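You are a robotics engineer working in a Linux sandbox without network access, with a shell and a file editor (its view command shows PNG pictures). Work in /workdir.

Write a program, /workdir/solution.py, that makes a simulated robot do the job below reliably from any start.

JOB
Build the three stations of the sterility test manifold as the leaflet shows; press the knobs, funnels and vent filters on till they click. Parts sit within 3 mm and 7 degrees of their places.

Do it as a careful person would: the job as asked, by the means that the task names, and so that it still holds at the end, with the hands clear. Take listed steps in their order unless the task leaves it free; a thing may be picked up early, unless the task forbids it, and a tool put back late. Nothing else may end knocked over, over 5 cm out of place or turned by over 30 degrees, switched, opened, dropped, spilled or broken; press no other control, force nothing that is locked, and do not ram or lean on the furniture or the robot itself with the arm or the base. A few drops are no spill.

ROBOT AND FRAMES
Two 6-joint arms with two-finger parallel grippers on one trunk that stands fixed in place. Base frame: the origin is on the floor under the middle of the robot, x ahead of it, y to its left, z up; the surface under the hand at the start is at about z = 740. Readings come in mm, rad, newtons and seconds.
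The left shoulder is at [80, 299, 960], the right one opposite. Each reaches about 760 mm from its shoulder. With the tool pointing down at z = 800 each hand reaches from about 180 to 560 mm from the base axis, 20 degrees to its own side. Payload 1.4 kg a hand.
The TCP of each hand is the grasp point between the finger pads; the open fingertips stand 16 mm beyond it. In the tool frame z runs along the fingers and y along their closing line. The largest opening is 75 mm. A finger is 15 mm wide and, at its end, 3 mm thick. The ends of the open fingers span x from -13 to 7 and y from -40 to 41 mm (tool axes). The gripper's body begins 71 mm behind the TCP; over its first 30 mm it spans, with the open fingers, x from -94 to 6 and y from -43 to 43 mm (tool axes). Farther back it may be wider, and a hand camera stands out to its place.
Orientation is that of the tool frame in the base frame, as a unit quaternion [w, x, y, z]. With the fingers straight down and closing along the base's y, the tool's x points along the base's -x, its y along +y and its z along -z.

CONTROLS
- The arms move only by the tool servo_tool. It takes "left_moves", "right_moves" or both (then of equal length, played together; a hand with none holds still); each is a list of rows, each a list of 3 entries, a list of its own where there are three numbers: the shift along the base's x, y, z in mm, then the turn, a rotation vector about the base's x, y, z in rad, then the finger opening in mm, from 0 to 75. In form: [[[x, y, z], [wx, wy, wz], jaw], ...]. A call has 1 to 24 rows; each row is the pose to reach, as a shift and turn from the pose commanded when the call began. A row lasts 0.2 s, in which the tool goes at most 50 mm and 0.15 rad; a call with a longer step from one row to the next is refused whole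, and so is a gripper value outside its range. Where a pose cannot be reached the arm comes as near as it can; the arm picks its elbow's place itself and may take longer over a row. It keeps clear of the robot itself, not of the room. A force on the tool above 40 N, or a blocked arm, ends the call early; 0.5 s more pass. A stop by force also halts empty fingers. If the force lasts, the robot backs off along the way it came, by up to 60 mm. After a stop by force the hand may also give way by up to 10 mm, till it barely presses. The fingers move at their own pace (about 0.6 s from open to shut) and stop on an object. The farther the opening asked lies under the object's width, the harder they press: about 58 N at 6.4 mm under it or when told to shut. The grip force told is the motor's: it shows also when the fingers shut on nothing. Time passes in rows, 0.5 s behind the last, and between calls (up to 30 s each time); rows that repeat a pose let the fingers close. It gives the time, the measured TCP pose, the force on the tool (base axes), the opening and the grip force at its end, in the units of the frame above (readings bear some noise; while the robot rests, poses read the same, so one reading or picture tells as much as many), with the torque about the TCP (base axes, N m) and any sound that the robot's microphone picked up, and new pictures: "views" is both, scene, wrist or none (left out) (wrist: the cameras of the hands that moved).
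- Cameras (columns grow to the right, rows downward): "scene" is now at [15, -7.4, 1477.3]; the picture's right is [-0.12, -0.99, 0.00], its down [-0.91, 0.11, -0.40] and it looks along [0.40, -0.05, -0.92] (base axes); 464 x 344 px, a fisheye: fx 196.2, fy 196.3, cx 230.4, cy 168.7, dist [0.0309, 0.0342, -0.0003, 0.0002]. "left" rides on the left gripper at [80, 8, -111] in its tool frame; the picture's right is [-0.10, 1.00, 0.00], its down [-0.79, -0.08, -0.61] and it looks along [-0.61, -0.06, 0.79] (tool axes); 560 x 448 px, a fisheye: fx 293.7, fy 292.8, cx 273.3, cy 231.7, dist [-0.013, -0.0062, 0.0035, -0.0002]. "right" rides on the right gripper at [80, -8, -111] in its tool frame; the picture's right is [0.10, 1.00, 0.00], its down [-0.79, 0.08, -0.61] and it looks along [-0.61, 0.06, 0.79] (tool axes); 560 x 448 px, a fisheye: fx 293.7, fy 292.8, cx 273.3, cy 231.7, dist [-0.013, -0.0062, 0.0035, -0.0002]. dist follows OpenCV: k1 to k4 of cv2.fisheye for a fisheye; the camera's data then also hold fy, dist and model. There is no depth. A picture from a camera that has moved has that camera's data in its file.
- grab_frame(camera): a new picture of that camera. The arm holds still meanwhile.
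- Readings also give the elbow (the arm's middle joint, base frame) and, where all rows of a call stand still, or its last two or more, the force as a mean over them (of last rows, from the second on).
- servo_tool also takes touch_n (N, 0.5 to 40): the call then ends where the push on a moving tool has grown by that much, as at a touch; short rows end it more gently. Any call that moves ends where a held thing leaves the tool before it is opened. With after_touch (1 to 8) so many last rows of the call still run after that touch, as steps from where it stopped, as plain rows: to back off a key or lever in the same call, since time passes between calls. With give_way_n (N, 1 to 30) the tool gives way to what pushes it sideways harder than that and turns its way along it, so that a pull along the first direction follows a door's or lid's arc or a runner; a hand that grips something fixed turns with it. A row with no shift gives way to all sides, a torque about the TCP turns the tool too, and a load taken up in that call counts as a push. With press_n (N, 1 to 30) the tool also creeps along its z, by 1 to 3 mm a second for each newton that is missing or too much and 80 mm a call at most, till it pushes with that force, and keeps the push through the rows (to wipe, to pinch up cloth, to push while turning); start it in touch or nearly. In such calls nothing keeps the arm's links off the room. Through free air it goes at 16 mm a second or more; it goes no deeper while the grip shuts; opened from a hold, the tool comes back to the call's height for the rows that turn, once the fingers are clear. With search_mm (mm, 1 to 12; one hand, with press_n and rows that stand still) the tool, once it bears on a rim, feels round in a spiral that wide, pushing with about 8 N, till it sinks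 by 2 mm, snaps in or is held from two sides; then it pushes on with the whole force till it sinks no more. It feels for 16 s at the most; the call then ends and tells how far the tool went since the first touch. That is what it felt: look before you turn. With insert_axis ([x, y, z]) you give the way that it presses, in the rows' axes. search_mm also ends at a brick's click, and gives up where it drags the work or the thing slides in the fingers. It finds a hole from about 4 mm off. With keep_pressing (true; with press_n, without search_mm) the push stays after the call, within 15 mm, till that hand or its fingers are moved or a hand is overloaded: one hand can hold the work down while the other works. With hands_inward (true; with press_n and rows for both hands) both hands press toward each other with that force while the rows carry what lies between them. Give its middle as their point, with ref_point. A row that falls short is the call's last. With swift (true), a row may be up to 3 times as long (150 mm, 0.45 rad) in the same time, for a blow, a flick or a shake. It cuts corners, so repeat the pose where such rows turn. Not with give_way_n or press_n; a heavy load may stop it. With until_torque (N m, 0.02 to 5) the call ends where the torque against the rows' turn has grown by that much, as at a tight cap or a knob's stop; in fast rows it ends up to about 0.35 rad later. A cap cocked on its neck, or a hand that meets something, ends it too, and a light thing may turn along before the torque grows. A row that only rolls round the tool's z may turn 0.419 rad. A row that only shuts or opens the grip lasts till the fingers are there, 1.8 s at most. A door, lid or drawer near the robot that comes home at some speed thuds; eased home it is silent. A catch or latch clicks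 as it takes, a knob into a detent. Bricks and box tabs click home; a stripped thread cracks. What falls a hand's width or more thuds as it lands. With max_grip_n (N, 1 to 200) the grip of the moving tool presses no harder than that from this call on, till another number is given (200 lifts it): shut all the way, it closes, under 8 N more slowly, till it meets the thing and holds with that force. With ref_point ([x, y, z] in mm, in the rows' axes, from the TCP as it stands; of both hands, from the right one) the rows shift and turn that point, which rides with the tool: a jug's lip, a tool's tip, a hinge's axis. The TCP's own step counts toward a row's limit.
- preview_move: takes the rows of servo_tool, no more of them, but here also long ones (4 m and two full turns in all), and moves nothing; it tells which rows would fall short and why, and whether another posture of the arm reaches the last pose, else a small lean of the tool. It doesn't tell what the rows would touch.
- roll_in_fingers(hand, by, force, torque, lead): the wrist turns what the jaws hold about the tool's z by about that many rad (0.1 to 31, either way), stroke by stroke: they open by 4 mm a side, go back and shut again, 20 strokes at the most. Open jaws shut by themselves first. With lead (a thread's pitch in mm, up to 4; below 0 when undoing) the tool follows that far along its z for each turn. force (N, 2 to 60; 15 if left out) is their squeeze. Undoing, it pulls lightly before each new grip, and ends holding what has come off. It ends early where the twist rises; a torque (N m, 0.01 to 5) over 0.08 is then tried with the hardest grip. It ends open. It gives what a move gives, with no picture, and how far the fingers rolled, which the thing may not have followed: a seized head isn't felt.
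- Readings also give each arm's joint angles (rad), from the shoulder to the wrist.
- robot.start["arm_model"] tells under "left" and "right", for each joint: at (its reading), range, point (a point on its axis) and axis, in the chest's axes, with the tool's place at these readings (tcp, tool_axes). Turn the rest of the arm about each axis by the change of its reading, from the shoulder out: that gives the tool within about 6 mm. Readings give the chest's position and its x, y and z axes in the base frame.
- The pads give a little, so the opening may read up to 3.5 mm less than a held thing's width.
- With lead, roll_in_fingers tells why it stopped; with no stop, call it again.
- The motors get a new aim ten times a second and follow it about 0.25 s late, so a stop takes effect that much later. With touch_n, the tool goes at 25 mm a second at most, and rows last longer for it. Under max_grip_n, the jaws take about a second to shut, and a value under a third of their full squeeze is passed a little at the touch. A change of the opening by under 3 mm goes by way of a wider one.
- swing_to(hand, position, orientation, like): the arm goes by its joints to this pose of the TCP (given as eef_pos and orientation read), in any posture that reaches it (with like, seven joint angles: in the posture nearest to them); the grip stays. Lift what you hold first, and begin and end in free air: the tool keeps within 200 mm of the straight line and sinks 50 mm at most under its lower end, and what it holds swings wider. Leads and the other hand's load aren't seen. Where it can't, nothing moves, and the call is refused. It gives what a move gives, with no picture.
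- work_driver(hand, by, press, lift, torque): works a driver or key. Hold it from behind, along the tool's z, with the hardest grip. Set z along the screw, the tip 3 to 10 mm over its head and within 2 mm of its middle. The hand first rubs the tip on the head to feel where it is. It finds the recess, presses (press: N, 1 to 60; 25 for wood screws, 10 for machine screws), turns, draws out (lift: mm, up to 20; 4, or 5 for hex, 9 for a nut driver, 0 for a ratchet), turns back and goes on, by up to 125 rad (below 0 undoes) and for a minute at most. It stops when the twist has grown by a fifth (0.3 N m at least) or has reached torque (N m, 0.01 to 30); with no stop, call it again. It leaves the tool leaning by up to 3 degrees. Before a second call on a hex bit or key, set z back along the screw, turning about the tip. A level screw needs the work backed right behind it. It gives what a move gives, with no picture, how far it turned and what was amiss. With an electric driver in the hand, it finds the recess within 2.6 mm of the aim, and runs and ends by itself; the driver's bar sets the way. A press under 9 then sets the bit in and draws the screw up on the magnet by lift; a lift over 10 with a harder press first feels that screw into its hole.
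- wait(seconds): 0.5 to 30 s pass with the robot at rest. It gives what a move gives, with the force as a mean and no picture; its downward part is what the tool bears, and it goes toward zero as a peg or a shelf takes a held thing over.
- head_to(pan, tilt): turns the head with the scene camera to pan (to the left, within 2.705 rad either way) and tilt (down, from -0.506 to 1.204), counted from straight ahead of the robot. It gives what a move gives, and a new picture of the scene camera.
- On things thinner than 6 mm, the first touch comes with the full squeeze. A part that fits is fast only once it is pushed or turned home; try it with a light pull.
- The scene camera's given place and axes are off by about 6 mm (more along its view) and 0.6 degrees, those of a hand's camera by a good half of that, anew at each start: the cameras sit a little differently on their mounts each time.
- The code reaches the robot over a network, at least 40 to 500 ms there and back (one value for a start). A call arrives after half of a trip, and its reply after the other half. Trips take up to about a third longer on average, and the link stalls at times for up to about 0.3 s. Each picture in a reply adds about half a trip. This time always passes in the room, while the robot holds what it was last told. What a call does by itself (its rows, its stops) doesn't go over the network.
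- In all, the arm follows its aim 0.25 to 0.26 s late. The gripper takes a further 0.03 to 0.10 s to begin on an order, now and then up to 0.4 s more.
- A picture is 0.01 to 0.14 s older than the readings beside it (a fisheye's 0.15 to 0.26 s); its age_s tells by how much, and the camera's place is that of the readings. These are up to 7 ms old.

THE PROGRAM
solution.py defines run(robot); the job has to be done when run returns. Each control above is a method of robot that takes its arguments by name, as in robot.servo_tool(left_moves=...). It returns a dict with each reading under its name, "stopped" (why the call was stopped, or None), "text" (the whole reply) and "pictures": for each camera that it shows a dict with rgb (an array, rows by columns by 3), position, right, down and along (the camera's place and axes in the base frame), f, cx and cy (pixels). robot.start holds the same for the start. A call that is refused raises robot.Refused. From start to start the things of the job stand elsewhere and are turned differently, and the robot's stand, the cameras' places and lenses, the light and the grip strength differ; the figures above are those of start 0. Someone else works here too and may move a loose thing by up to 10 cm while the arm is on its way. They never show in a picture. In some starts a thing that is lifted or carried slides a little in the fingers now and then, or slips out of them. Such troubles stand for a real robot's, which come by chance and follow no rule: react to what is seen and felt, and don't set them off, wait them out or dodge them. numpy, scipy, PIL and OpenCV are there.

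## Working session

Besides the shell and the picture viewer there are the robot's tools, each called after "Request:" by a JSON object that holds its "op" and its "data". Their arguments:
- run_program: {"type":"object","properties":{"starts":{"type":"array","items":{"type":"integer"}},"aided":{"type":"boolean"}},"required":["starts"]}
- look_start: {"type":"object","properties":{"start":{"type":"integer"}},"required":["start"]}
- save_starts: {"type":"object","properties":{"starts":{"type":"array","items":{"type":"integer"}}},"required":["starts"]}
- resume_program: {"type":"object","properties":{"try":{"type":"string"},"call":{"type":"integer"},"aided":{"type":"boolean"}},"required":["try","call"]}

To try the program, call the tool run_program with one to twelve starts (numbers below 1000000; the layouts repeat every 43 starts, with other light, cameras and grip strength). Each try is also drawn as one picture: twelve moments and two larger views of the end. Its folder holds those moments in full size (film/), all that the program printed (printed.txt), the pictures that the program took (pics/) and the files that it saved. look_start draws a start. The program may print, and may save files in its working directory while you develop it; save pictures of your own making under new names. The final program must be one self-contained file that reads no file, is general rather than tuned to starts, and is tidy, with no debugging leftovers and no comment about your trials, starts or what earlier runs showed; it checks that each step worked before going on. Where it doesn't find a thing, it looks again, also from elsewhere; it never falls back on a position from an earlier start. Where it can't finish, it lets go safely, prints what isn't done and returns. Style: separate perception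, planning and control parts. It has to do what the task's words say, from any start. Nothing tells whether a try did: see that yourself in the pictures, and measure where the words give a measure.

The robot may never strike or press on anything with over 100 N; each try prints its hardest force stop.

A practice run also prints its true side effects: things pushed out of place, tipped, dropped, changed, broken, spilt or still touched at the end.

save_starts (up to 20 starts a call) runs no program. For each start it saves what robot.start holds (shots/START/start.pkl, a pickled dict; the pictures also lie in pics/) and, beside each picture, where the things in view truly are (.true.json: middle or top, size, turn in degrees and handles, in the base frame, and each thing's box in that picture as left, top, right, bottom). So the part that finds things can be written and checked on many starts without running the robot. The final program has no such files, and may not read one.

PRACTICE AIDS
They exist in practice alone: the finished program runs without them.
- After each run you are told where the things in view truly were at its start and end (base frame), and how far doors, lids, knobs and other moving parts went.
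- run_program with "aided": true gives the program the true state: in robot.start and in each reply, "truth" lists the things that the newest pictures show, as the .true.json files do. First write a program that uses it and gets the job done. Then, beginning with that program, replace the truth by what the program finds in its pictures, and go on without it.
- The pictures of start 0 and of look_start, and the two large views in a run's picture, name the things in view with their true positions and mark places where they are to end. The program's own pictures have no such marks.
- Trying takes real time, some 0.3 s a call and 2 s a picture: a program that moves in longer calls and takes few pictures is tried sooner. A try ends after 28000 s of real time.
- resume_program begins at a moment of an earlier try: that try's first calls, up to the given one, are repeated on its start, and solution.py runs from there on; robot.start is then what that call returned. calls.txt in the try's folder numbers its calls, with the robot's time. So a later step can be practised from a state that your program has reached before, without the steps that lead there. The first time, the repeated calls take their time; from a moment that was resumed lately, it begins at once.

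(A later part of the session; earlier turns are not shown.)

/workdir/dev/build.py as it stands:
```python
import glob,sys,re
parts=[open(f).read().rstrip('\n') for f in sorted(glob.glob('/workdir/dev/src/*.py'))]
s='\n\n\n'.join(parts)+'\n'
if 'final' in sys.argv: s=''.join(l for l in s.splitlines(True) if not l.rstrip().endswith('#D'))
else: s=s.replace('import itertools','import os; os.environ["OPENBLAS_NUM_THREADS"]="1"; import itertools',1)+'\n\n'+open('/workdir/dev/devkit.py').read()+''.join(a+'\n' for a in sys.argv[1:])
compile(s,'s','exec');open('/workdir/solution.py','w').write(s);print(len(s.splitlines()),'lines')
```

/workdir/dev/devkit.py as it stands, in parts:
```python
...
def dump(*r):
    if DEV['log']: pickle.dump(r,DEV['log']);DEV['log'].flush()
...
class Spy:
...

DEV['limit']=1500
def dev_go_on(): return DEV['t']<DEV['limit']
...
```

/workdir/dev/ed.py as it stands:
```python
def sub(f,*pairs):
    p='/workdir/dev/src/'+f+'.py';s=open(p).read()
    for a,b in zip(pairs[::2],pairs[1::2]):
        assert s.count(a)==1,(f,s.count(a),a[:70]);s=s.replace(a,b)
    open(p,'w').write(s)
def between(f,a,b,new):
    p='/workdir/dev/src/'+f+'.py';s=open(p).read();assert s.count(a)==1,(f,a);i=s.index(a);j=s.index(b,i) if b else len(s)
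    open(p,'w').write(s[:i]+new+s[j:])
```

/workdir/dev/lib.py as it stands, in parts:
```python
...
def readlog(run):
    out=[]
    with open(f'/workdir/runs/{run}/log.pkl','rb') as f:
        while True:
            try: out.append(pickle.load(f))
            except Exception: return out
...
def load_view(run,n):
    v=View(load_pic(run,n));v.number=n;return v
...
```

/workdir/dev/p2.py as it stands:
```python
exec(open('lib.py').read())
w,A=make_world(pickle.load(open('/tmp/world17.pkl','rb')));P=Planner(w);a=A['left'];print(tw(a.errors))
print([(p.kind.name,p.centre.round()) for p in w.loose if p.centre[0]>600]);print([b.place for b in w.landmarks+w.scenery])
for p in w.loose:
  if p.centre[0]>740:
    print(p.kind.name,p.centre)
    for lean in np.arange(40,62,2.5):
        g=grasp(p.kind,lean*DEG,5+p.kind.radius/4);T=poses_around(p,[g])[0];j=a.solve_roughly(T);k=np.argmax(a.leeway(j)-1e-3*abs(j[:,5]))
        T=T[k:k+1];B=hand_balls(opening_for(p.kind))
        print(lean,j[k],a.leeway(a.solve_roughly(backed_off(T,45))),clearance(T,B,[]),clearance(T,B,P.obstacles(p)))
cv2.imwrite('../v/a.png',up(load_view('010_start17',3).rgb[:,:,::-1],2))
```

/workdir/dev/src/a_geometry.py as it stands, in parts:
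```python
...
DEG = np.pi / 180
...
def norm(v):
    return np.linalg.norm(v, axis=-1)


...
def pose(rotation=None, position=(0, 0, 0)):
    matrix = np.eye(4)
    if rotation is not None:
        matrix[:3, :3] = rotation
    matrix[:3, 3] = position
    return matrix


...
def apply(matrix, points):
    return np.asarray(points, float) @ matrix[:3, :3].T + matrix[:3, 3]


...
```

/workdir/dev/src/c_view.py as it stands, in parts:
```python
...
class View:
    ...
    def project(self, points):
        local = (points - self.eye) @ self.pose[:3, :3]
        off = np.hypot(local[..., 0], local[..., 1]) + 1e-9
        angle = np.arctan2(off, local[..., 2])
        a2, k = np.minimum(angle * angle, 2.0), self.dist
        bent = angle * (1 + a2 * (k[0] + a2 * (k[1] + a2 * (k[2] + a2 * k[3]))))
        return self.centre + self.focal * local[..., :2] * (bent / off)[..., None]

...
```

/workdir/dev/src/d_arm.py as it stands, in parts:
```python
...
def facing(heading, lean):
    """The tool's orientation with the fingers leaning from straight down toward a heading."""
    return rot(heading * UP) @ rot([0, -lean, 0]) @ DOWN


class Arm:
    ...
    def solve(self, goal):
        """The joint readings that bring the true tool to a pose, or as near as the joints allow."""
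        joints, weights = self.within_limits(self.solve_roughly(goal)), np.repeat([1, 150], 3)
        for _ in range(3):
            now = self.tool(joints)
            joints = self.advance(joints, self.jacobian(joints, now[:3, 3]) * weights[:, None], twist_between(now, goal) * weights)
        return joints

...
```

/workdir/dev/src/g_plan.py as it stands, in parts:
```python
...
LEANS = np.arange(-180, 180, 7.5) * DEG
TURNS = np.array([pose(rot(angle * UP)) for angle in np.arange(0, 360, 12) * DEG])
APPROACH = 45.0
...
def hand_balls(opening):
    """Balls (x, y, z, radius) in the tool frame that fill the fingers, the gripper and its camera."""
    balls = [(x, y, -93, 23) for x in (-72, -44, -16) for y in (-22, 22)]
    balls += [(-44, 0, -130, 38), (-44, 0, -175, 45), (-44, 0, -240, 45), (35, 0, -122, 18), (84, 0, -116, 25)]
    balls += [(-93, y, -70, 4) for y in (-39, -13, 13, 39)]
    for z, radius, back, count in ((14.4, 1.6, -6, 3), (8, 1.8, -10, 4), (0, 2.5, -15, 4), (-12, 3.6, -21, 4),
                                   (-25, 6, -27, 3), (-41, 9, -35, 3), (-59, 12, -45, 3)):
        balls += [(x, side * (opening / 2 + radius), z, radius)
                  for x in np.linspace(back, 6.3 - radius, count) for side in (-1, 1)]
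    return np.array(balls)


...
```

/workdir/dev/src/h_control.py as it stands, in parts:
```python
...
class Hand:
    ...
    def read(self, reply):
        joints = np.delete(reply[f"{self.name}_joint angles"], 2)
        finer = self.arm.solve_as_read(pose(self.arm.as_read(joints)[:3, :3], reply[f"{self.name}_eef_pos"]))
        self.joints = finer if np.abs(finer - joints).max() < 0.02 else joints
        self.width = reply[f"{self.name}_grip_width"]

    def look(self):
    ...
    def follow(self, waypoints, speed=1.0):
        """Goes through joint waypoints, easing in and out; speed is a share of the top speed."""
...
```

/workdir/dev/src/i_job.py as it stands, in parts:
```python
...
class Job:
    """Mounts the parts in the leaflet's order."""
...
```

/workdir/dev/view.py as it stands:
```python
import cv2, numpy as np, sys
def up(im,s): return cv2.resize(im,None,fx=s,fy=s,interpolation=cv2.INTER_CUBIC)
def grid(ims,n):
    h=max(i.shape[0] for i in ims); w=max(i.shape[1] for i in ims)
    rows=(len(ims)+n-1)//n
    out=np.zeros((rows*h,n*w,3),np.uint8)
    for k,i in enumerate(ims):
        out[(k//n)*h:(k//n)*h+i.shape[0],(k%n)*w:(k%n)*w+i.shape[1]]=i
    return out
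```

View /workdir/v/a.png

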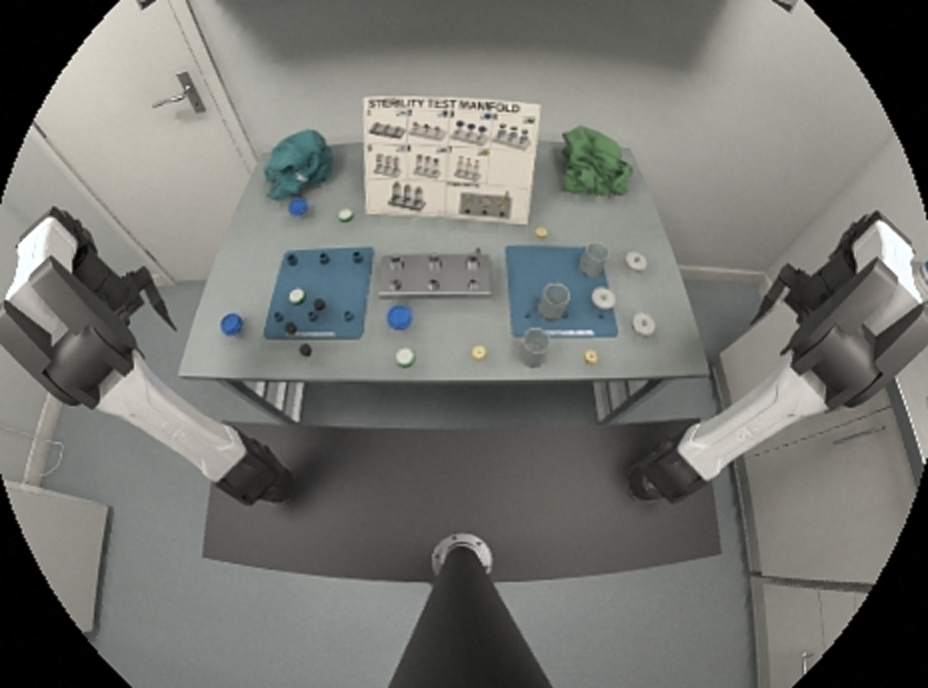

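```bash
cd /workdir/dev; rm ../v/a.png; python3 - <<'E'
import cv2,glob,numpy as np
fs=sorted(glob.glob('../runs/011_start12/film/*.png'));print(fs,cv2.imread(fs[0]).shape)
from view import grid
cv2.imwrite('../v/a.png',grid([cv2.imread(f) for f in fs[2:8]],3))
E
cat /tmp/d4a.txt; ls ../runs/002_start0/pics | head -50 | tr '\n' ' '
```

```text
['../runs/011_start12/film/00_0s.png', '../runs/011_start12/film/01_37s.png', '../runs/011_start12/film/02_114s.png', '../runs/011_start12/film/03_169s.png', '../runs/011_start12/film/04_257s.png', '../runs/011_start12/film/05_368s.png', '../runs/011_start12/film/06_562s.png', '../runs/011_start12/film/07_763s.png', '../runs/011_start12/film/08_942s.png', '../runs/011_start12/film/09_1101s.png', '../runs/011_start12/film/10_1358s.png', '../runs/011_start12/film/11_1510s.png'] (400, 640, 3)
000_left.json 000_left.png 000_right.json 000_right.png 000_scene.json 000_scene.png 
```

View /workdir/v/a.png

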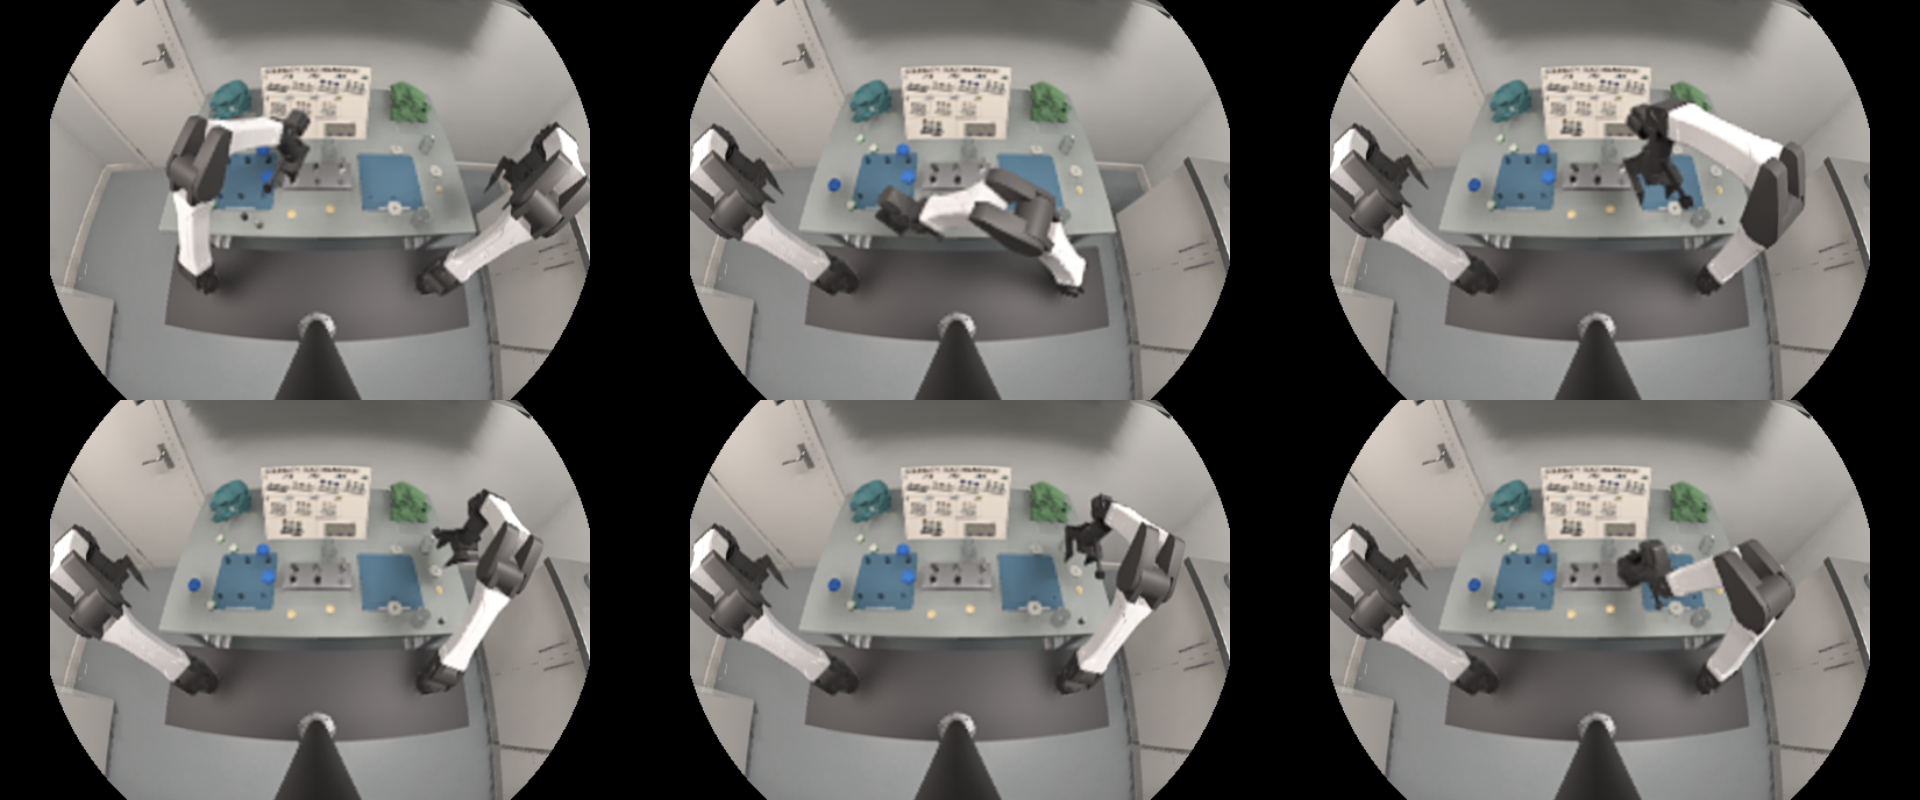

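```bash
cd /workdir/dev; cat > exp2.py <<'E'
def run(robot):
    robot=Spy(robot);job=Job(robot);L,R=job.hands['left'],job.hands['right']
    R.follow([R.arm.solve(pose(facing(80*DEG,45*DEG),(420,-70,960)))])
    for hd,ln,p in ((0,0,(470,130,900)),(0,50,(540,130,970)),(60,0,(460,150,900)),(85,30,(440,170,940))):
        L.follow([L.arm.solve(pose(facing(hd*DEG,ln*DEG),p))],.6);v=R.look();dump('exp',v.number,v.pose,L.tool)
E
python3 build.py "$(cat exp2.py)"; cat /tmp/d4a.txt
```

```text
1739 lines
```

Request:
{"op": "run_program", "data": {"starts": [17]}}

```text
start 17: the program ran to its end; ended at 32 s after 11 calls; force stops 0; side effects: none; picture: runs/013_start17/film.png
truly, at the start (base frame, mm): filter manifold middle [547.0, 57.0, 766.0], turned -90.0 degrees; filter base middle [411.0, 529.0, 758.0], turned 75.0 degrees; membrane disc middle [488.0, 378.0, 753.0], turned 163.0 degrees; funnel lid middle [475.0, -325.0, 758.0], turned -44.0 degrees; filter base middle [772.0, 439.0, 758.0], turned -1.0 degrees; membrane disc middle [746.0, 302.0, 747.0], turned -174.0 degrees; funnel lid middle [412.0, -414.0, 752.0], turned 73.0 degrees; filter base middle [422.0, 128.0, 758.0], turned 17.0 degrees; membrane disc middle [338.0, 114.0, 747.0], turned -141.0 degrees; funnel lid middle [590.0, -440.0, 752.0], turned -176.0 degrees; valve knob middle [397.0, 370.0, 761.0], turned -12.0 degrees; filter funnel middle [346.0, -148.0, 774.0], turned 102.0 degrees; vent filter middle [671.0, -203.0, 752.0], turned 139.0 degrees; valve knob middle [456.0, 312.0, 761.0], turned -128.0 degrees; filter funnel middle [449.0, -199.0, 780.0], turned 146.0 degrees; vent filter middle [345.0, -38.0, 752.0], turned 21.0 degrees
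truly, at the end (base frame, mm): filter manifold middle [547.0, 57.0, 766.0], turned -90.0 degrees; filter base middle [411.0, 529.0, 758.0], turned 75.0 degrees; membrane disc middle [488.0, 378.0, 753.0], turned 163.0 degrees; funnel lid middle [475.0, -325.0, 758.0], turned -44.0 degrees; filter base middle [772.0, 439.0, 758.0], turned -1.0 degrees; membrane disc middle [746.0, 302.0, 747.0], turned -174.0 degrees; funnel lid middle [412.0, -414.0, 752.0], turned 73.0 degrees; filter base middle [422.0, 128.0, 758.0], turned 17.0 degrees; membrane disc middle [338.0, 114.0, 747.0], turned -141.0 degrees; funnel lid middle [590.0, -440.0, 752.0], turned -176.0 degrees; valve knob middle [397.0, 370.0, 761.0], turned -12.0 degrees; filter funnel middle [346.0, -148.0, 774.0], turned 102.0 degrees; vent filter middle [671.0, -203.0, 752.0], turned 139.0 degrees; valve knob middle [456.0, 312.0, 761.0], turned -128.0 degrees; filter funnel middle [449.0, -199.0, 780.0], turned 146.0 degrees; vent filter middle [345.0, -38.0, 752.0], turned 21.0 degrees
```

```bash
cd /workdir/dev; cat /tmp/d4a.txt; rm ../v/a.png; cat > g4.py <<'E'
exec(open('lib.py').read())
ims=[]
for r in readlog('013_start17'):
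    if r[0]=='exp':
        v=load_view('013_start17',r[1]);v.pose=r[2];s=1.6
        im=cv2.resize((255*(v.rgb[:,:,::-1]/255.)**.55).astype(np.uint8),None,fx=s,fy=s,interpolation=cv2.INTER_CUBIC)
        for b in list(hand_balls(75))+[(80.4,8.2,-111.1,1)]:
            p=apply(r[3],b[:3]);cv2.circle(im,tuple((v.project(p)*s).astype(int)),int(s*b[3]*294/norm(p-v.eye)),(0,255,255),1,cv2.LINE_AA)
        ims.append(im[::-1,::-1].copy())
cv2.imwrite('../v/a.png',grid(ims,2))
E
python3 g4.py
```

```text
(no output)
```

View /workdir/v/a.png

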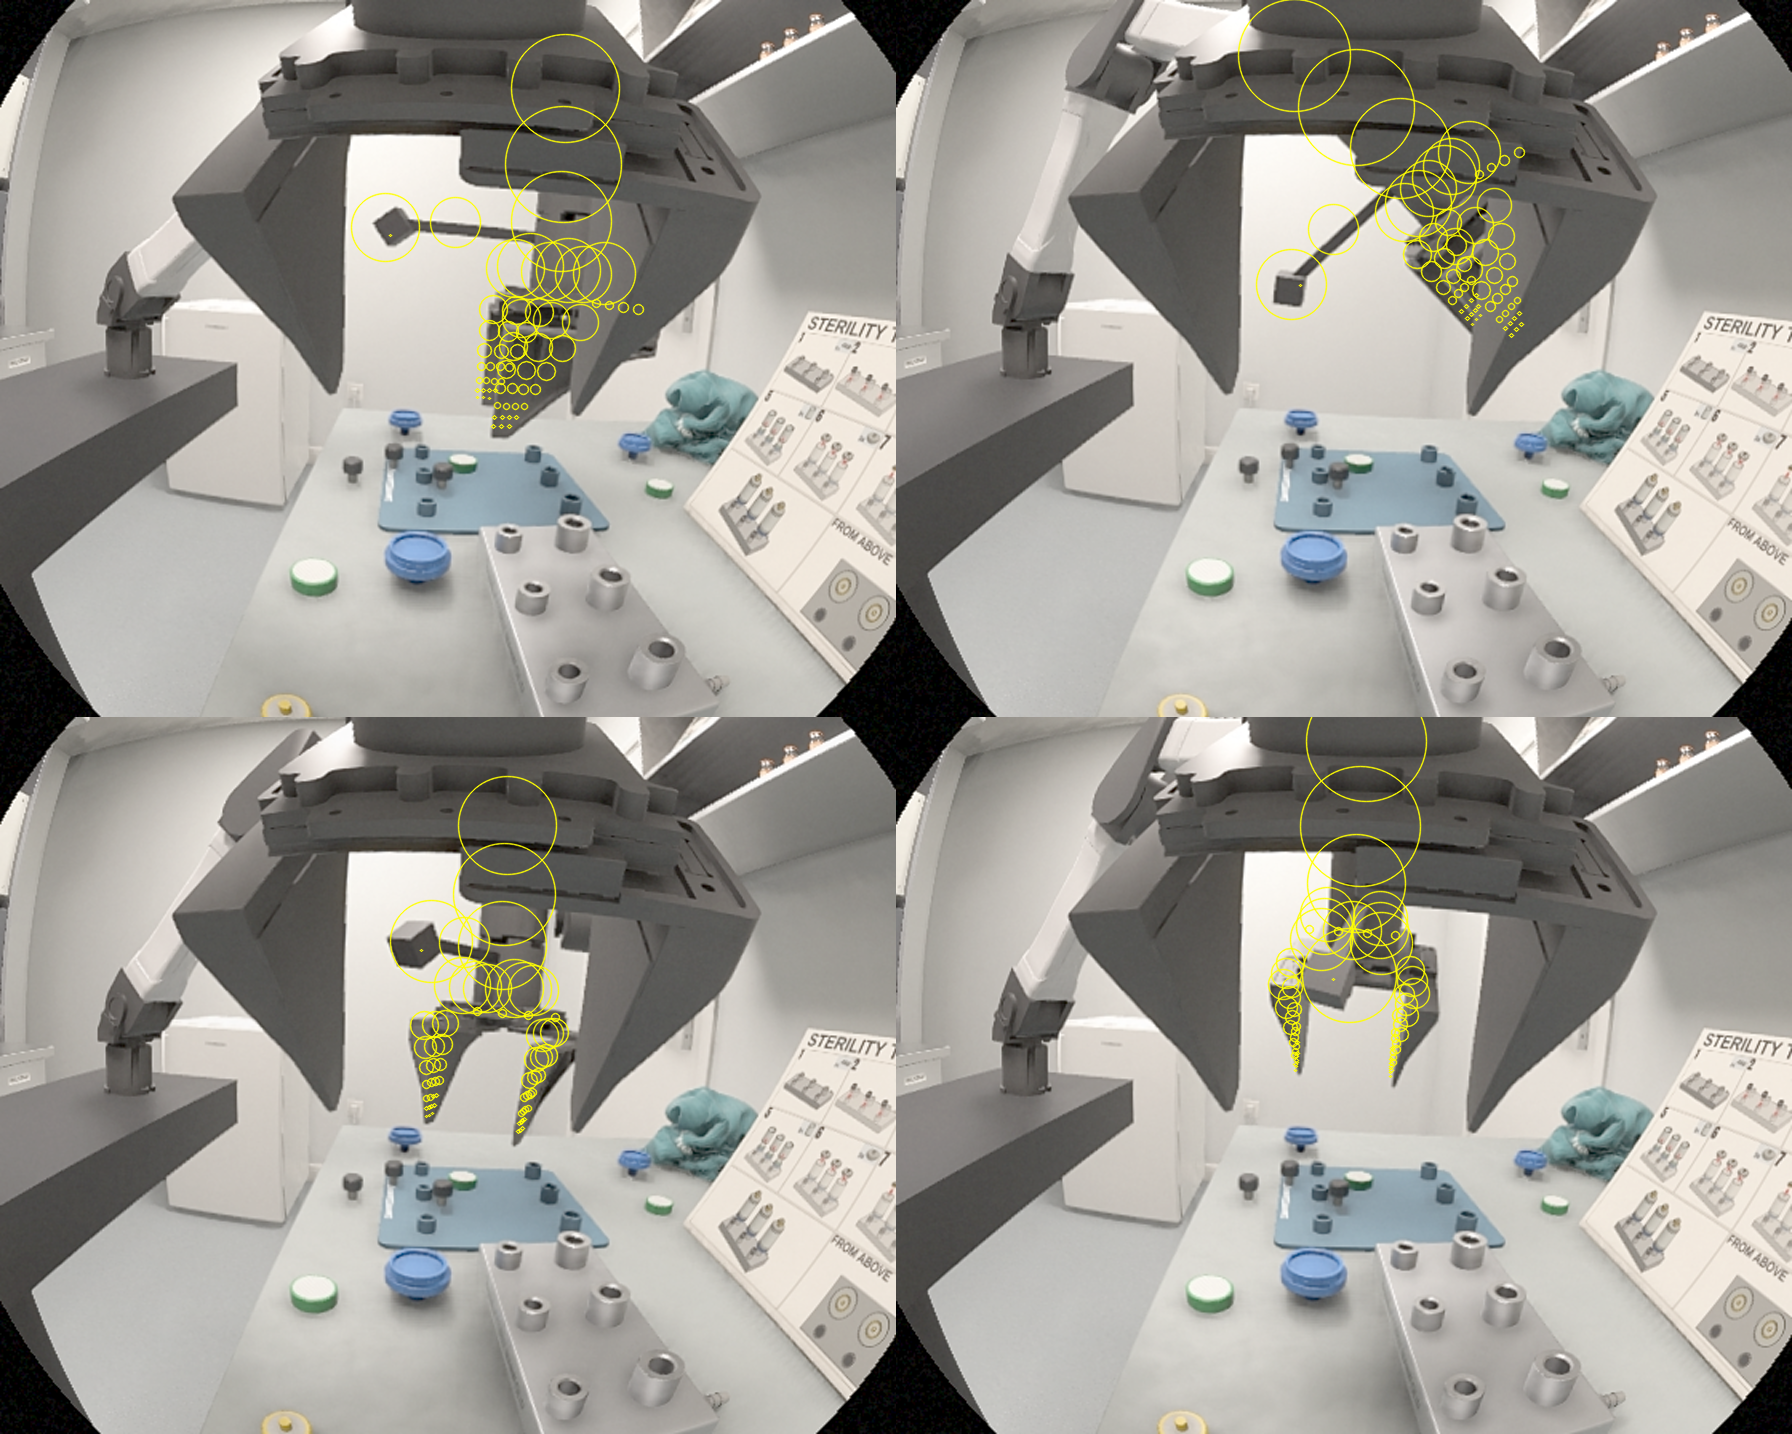

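```bash
cd /workdir/dev; cat > /tmp/e3.py <<'E'
from ed import *
sub('g_plan',", (35, 0, -122, 18), (84, 0, -116, 25)]\n","]\n    balls += [(x, 0, -122, 10) for x in (10, 28, 46, 64)] + [(87, y, -120, 16) for y in (-9, 9)]\n",
"np.arange(0, 360, 12)","np.arange(0, 360, 8)")
E
PYTHONPATH=. python3 /tmp/e3.py; python3 p1.py 17 ; cat /tmp/d4a.txt; pgrep -f d4.py
```

```text
start 17: knL1 knL1 knL1 baL1 baL1 
  STUCK filter base [(array([773., 445., 766.]), 3)]
diL3 diL3 diL10(t2 s45>48) fuL0 fuR1 fuL3 liR4 liR6(t0 s45>45) liR7(t0 s15>15)STOP[415.  30.]t0 liL2 veL2 veR4(t5 s33>38) veR7(t5 s50>45) 11 s
4041
```

```bash
cd /workdir/dev; python3 p2.py | sed -n 11,20p; cat /tmp/d4a.txt
```

```text
filter base [773.34 444.76 765.62]
40.0 [-0.22  1.53  0.24  0.6   1.51 -0.02] [-0.21] [17.29] [17.29]
42.5 [-0.22  1.54  0.24  0.55  1.5  -0.02] [-0.21] [17.33] [13.47]
45.0 [-0.22  1.55  0.24  0.49  1.5  -0.01] [-0.21] [17.37] [6.7]
47.5 [-0.22  1.57  0.24  0.43  1.5  -0.01] [-0.21] [17.39] [-0.1]
50.0 [-0.22  1.54  0.32  0.34  1.49 -0.01] [-0.21] [17.41] [-6.91]
52.5 [-0.22  1.42  0.6   0.13  1.49 -0.01] [0.13] [12.38] [-13.55]
55.0 [-0.22  1.37  0.73  0.    1.49 -0.01] [0.29] [5.5] [-14.85]
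57.5 [-0.22  1.34  0.83 -0.11  1.48 -0.01] [0.4] [-1.4] [-14.78]
60.0 [-0.22  1.32  0.91 -0.21  1.48 -0.  ] [0.48] [-8.3] [-14.48]
```

```bash
cd /workdir/dev; sed -i 's/(87, y, -120, 16)/(87, y, -120, 13.5)/' src/g_plan.py; python3 p1.py 17; sleep 45; cat /tmp/d4a.txt
```

```text
start 17: knL1 knL1 knL1 baL1 baL1 baL14(t3 s58>55) diL3 diL3 diL11(t2 s48>50) fuL0 fuR1 fuL3 liR4 liR6(t0 s45>45) liR7(t0 s15>15)STOP[415.  30.]t0 liL2 veL2 veR4(t5 s33>38) veR7(t5 s50>45) 13 s
start 4
  e knob n3 #2 s0.50 e4.2/4.1 t44(90) d7
  time 39 cloths 2 leaflet [ 0.67 -1.01 -0.  ]
start 12
  time 37 cloths 2 leaflet [ 0.68 -0.62 -0.  ]
start 16
  e knob n3 #2 s0.47 e4.9/4.3 t20(90) d8
  time 36 cloths 2 leaflet [-1.9   0.83 -0.  ]
start 8
  e disc n3 #2 s0.48 e4.4/1.0 t2(0) d2
  time 38 cloths 2 leaflet [-0.95  1.66  0.  ]
start 20
  time 36 cloths 2 leaflet [-2.32  1.04 -0.  ]
```

```bash
cd /workdir/dev; sed -i "s/DEV\['limit'\]=1500/DEV['limit']=1700/" devkit.py; python3 build.py; python3 -m pyflakes ../solution.py 2>&1 | head
```

```text
1735 lines
python3.13: No module named pyflakes
```

Request:
{"op": "run_program", "data": {"starts": [17,4,12,16]}}

```text
start 17: the program ran to its end; ended at 1575 s after 733 calls; force stops 0; side effects: none; picture: runs/014_start17/film.png
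truly, at the start (base frame, mm): filter manifold middle [547.0, 57.0, 766.0], turned -90.0 degrees; filter base middle [411.0, 529.0, 758.0], turned 75.0 degrees; membrane disc middle [488.0, 378.0, 753.0], turned 163.0 degrees; funnel lid middle [475.0, -325.0, 758.0], turned -44.0 degrees; filter base middle [772.0, 439.0, 758.0], turned -1.0 degrees; membrane disc middle [746.0, 302.0, 747.0], turned -174.0 degrees; funnel lid middle [412.0, -414.0, 752.0], turned 73.0 degrees; filter base middle [422.0, 128.0, 758.0], turned 17.0 degrees; membrane disc middle [338.0, 114.0, 747.0], turned -141.0 degrees; funnel lid middle [590.0, -440.0, 752.0], turned -176.0 degrees; valve knob middle [397.0, 370.0, 761.0], turned -12.0 degrees; filter funnel middle [346.0, -148.0, 774.0], turned 102.0 degrees; vent filter middle [671.0, -203.0, 752.0], turned 139.0 degrees; valve knob middle [456.0, 312.0, 761.0], turned -128.0 degrees; filter funnel middle [449.0, -199.0, 780.0], turned 146.0 degrees; vent filter middle [345.0, -38.0, 752.0], turned 21.0 degrees
truly, at the end (base frame, mm): filter manifold middle [547.0, 57.0, 766.0], turned -90.0 degrees; filter base middle [557.0, 142.0, 791.0], turned 14.0 degrees; funnel lid middle [557.0, 57.0, 875.0], turned 11.0 degrees; filter base middle [557.0, -28.0, 791.0], turned 32.0 degrees; funnel lid middle [557.0, 141.0, 875.0], turned 170.0 degrees; filter base middle [557.0, 57.0, 791.0], turned 17.0 degrees; funnel lid middle [557.0, -28.0, 875.0], turned -143.0 degrees; valve knob middle [499.0, 142.0, 787.0], turned -44.0 degrees; filter funnel middle [557.0, 142.0, 835.0], turned 140.0 degrees; valve knob middle [499.0, -28.0, 787.0], turned -145.0 degrees; filter funnel middle [557.0, 57.0, 835.0], turned 146.0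 degrees; vent filter middle [557.0, 141.0, 891.0], turned 76.0 degrees; valve knob middle [499.0, 57.0, 787.0], turned 158.0 degrees; filter funnel middle [557.0, -28.0, 835.0], turned -136.0 degrees; vent filter middle [557.0, 57.0, 891.0], turned 158.0 degrees; filter base board middle [510.0, 330.0, 753.0], turned -90.0 degrees
things have moved round the membrane disc
things have moved round the funnel lid
things have moved round the funnel lid
things have moved round the funnel lid
things have moved round the funnel lid

start 4: the program ran to its end; ended at 896 s after 583 calls; force stops 0; side effects: none; picture: runs/014_start4/film.png
truly, at the start (base frame, mm): filter manifold middle [401.0, -41.0, 766.0], turned -94.0 degrees; filter base middle [503.0, 449.0, 758.0], turned -80.0 degrees; membrane disc middle [335.0, 199.0, 753.0], turned -92.0 degrees; funnel lid middle [369.0, -526.0, 752.0], turned -152.0 degrees; filter base middle [515.0, 274.0, 764.0], turned -73.0 degrees; membrane disc middle [430.0, 399.0, 747.0], turned -160.0 degrees; funnel lid middle [275.0, -111.0, 752.0], turned -168.0 degrees; filter base middle [256.0, 141.0, 758.0], turned -88.0 degrees; membrane disc middle [241.0, 265.0, 747.0], turned 162.0 degrees; funnel lid middle [530.0, -311.0, 758.0], turned -90.0 degrees; valve knob middle [620.0, 204.0, 752.0], turned 86.0 degrees; filter funnel middle [244.0, -230.0, 774.0], turned 64.0 degrees; vent filter middle [388.0, -282.0, 758.0], turned -114.0 degrees; valve knob middle [286.0, 9.0, 755.0], turned -11.0 degrees; filter funnel middle [263.0, -317.0, 777.0], turned 163.0 degrees; vent filter middle [387.0, -200.0, 751.0], turned 100.0 degrees
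truly, at the end (base frame, mm): filter manifold middle [401.0, -41.0, 766.0], turned -94.0 degrees; filter base middle [416.0, 43.0, 791.0], turned -144.0 degrees; funnel lid middle [411.0, -40.0, 875.0], turned -71.0 degrees; filter base middle [410.0, -41.0, 791.0], turned -49.0 degrees; funnel lid middle [416.0, 43.0, 875.0], turned -161.0 degrees; filter base middle [405.0, -126.0, 791.0], turned -126.0 degrees; funnel lid middle [405.0, -125.0, 875.0], turned -66.0 degrees; valve knob middle [353.0, -37.0, 787.0], turned -171.0 degrees; filter funnel middle [410.0, -41.0, 835.0], turned 41.0 degrees; vent filter middle [405.0, -125.0, 891.0], turned -90.0 degrees; valve knob middle [347.0, -122.0, 787.0], turned -34.0 degrees; filter funnel middle [416.0, 43.0, 835.0], turned -76.0 degrees; vent filter middle [416.0, 43.0, 891.0], turned 83.0 degrees; valve knob middle [358.0, 47.0, 787.0], turned 89.0 degrees; filter funnel middle [405.0, -126.0, 835.0], turned -160.0 degrees; vent filter middle [411.0, -40.0, 891.0], turned 6.0 degrees

start 12: the program ran to its end; ended at 885 s after 580 calls; force stops 0; side effects: none; picture: runs/014_start12/film.png
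truly, at the start (base frame, mm): filter manifold middle [480.0, 0.0, 766.0], turned -90.0 degrees; filter base middle [425.0, 483.0, 758.0], turned 5.0 degrees; membrane disc middle [347.0, 393.0, 753.0], turned 47.0 degrees; funnel lid middle [604.0, -329.0, 756.0], turned 179.0 degrees; filter base middle [454.0, 181.0, 764.0], turned 71.0 degrees; membrane disc middle [613.0, 356.0, 747.0], turned -58.0 degrees; funnel lid middle [336.0, -275.0, 758.0], turned -131.0 degrees; filter base middle [583.0, 218.0, 764.0], turned 115.0 degrees; membrane disc middle [674.0, 435.0, 747.0], turned 8.0 degrees; funnel lid middle [505.0, -488.0, 752.0], turned 110.0 degrees; valve knob middle [276.0, 199.0, 755.0], turned 81.0 degrees; filter funnel middle [590.0, -43.0, 774.0], turned 83.0 degrees; vent filter middle [314.0, 88.0, 752.0], turned 81.0 degrees; valve knob middle [439.0, 269.0, 761.0], turned 169.0 degrees; filter funnel middle [630.0, -470.0, 774.0], turned 28.0 degrees; vent filter middle [335.0, -44.0, 752.0], turned -72.0 degrees
truly, at the end (base frame, mm): filter manifold middle [480.0, 0.0, 766.0], turned -90.0 degrees; filter base middle [490.0, 85.0, 791.0], turned -50.0 degrees; funnel lid middle [490.0, 85.0, 875.0], turned -142.0 degrees; filter base middle [489.0, 0.0, 791.0], turned 78.0 degrees; funnel lid middle [490.0, 0.0, 875.0], turned -130.0 degrees; filter base middle [490.0, -85.0, 791.0], turned 76.0 degrees; funnel lid middle [489.0, -86.0, 875.0], turned 158.0 degrees; valve knob middle [432.0, -85.0, 787.0], turned 28.0 degrees; filter funnel middle [490.0, 85.0, 835.0], turned 82.0 degrees; vent filter middle [490.0, 85.0, 891.0], turned 88.0 degrees; valve knob middle [432.0, 85.0, 787.0], turned 137.0 degrees; filter funnel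 middle [489.0, 0.0, 835.0], turned 99.0 degrees; vent filter middle [489.0, -86.0, 891.0], turned -96.0 degrees; valve knob middle [432.0, 0.0, 787.0], turned 84.0 degrees; filter funnel middle [490.0, -85.0, 835.0], turned 154.0 degrees; vent filter middle [490.0, 0.0, 891.0], turned -44.0 degrees

start 16: the program ran to its end; ended at 1263 s after 792 calls; force stops 0; side effects: none; picture: runs/014_start16/film.png
truly, at the start (base frame, mm): filter manifold middle [406.0, -50.0, 766.0], turned -13.0 degrees; filter base middle [357.0, 357.0, 764.0], turned -162.0 degrees; membrane disc middle [478.0, 456.0, 747.0], turned 150.0 degrees; funnel lid middle [324.0, -407.0, 756.0], turned -49.0 degrees; filter base middle [363.0, 251.0, 764.0], turned -163.0 degrees; membrane disc middle [358.0, 441.0, 747.0], turned -62.0 degrees; funnel lid middle [420.0, -502.0, 752.0], turned 36.0 degrees; filter base middle [613.0, 229.0, 757.0], turned -18.0 degrees; membrane disc middle [650.0, 390.0, 747.0], turned -81.0 degrees; funnel lid middle [319.0, -288.0, 756.0], turned -63.0 degrees; valve knob middle [375.0, 78.0, 752.0], turned -180.0 degrees; filter funnel middle [545.0, -195.0, 780.0], turned -90.0 degrees; vent filter middle [395.0, -341.0, 758.0], turned 11.0 degrees; valve knob middle [283.0, 183.0, 755.0], turned 7.0 degrees; filter funnel middle [631.0, -348.0, 774.0], turned -36.0 degrees; vent filter middle [369.0, -203.0, 757.0], turned 8.0 degrees
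truly, at the end (base frame, mm): filter manifold middle [406.0, -50.0, 766.0], turned -13.0 degrees; filter base middle [325.0, -22.0, 791.0], turned 135.0 degrees; membrane disc middle [326.0, -21.0, 811.0], turned 77.0 degrees; funnel lid middle [408.0, -40.0, 875.0], turned -24.0 degrees; filter base middle [408.0, -40.0, 791.0], turned 125.0 degrees; membrane disc middle [407.0, -41.0, 811.0], turned -151.0 degrees; funnel lid middle [326.0, -22.0, 875.0], turned 116.0 degrees; filter base middle [491.0, -60.0, 791.0], turned -91.0 degrees; membrane disc middle [490.0, -60.0, 811.0], turned -134.0 degrees; funnel lid middle [491.0, -59.0, 875.0], turned -63.0 degrees; valve knob middle [478.0, -116.0, 787.0], turned 146.0 degrees; filter funnel middle [325.0, -22.0, 835.0], turned -50.0 degrees; vent filter middle [326.0, -22.0, 891.0], turned 28.0 degrees; valve knob middle [395.0, -97.0, 787.0], turned -31.0 degrees; filter funnel middle [491.0, -60.0, 835.0], turned -25.0 degrees; vent filter middle [491.0, -59.0, 891.0], turned 133.0 degrees
the left arm stopped: stopped in row 7 (left hand): the arm was blocked; the commanded pose is now the measured one
the valve knob does not go into its seat
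the valve knob has turned in the fingers
the valve knob does not go into its seat
the manifold is not where it was
the manifold is not where it was
the fingers do not get round the membrane disc
```

```bash
cd /workdir/runs; for r in 014*; do echo == $r; grep -c CHECK $r/dbg.txt; grep "SETBACK\|no clear" $r/dbg.txt | cut -c1-150 | head -20; done
```

```text
== 014_start12
18
== 014_start16
18
[139 286s] SETBACK the left arm stopped: stopped in row 7 (left hand): the arm was blocked; the commanded pose is now the measured one
[168 318s] SETBACK the valve knob does not go into its seat
[193 362s] SETBACK the valve knob has turned in the fingers
[222 395s] SETBACK the valve knob does not go into its seat
[253 464s] SETBACK the manifold is not where it was
[262 496s] SETBACK the manifold is not where it was
[465 796s] SETBACK the fingers do not get round the membrane disc
== 014_start17
18
[279 567s] SETBACK things have moved round the membrane disc
[438 859s] SETBACK things have moved round the funnel lid
[490 981s] SETBACK things have moved round the funnel lid
[522 1088s] SETBACK things have moved round the funnel lid
[524 1098s] SETBACK things have moved round the funnel lid
== 014_start4
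18
```

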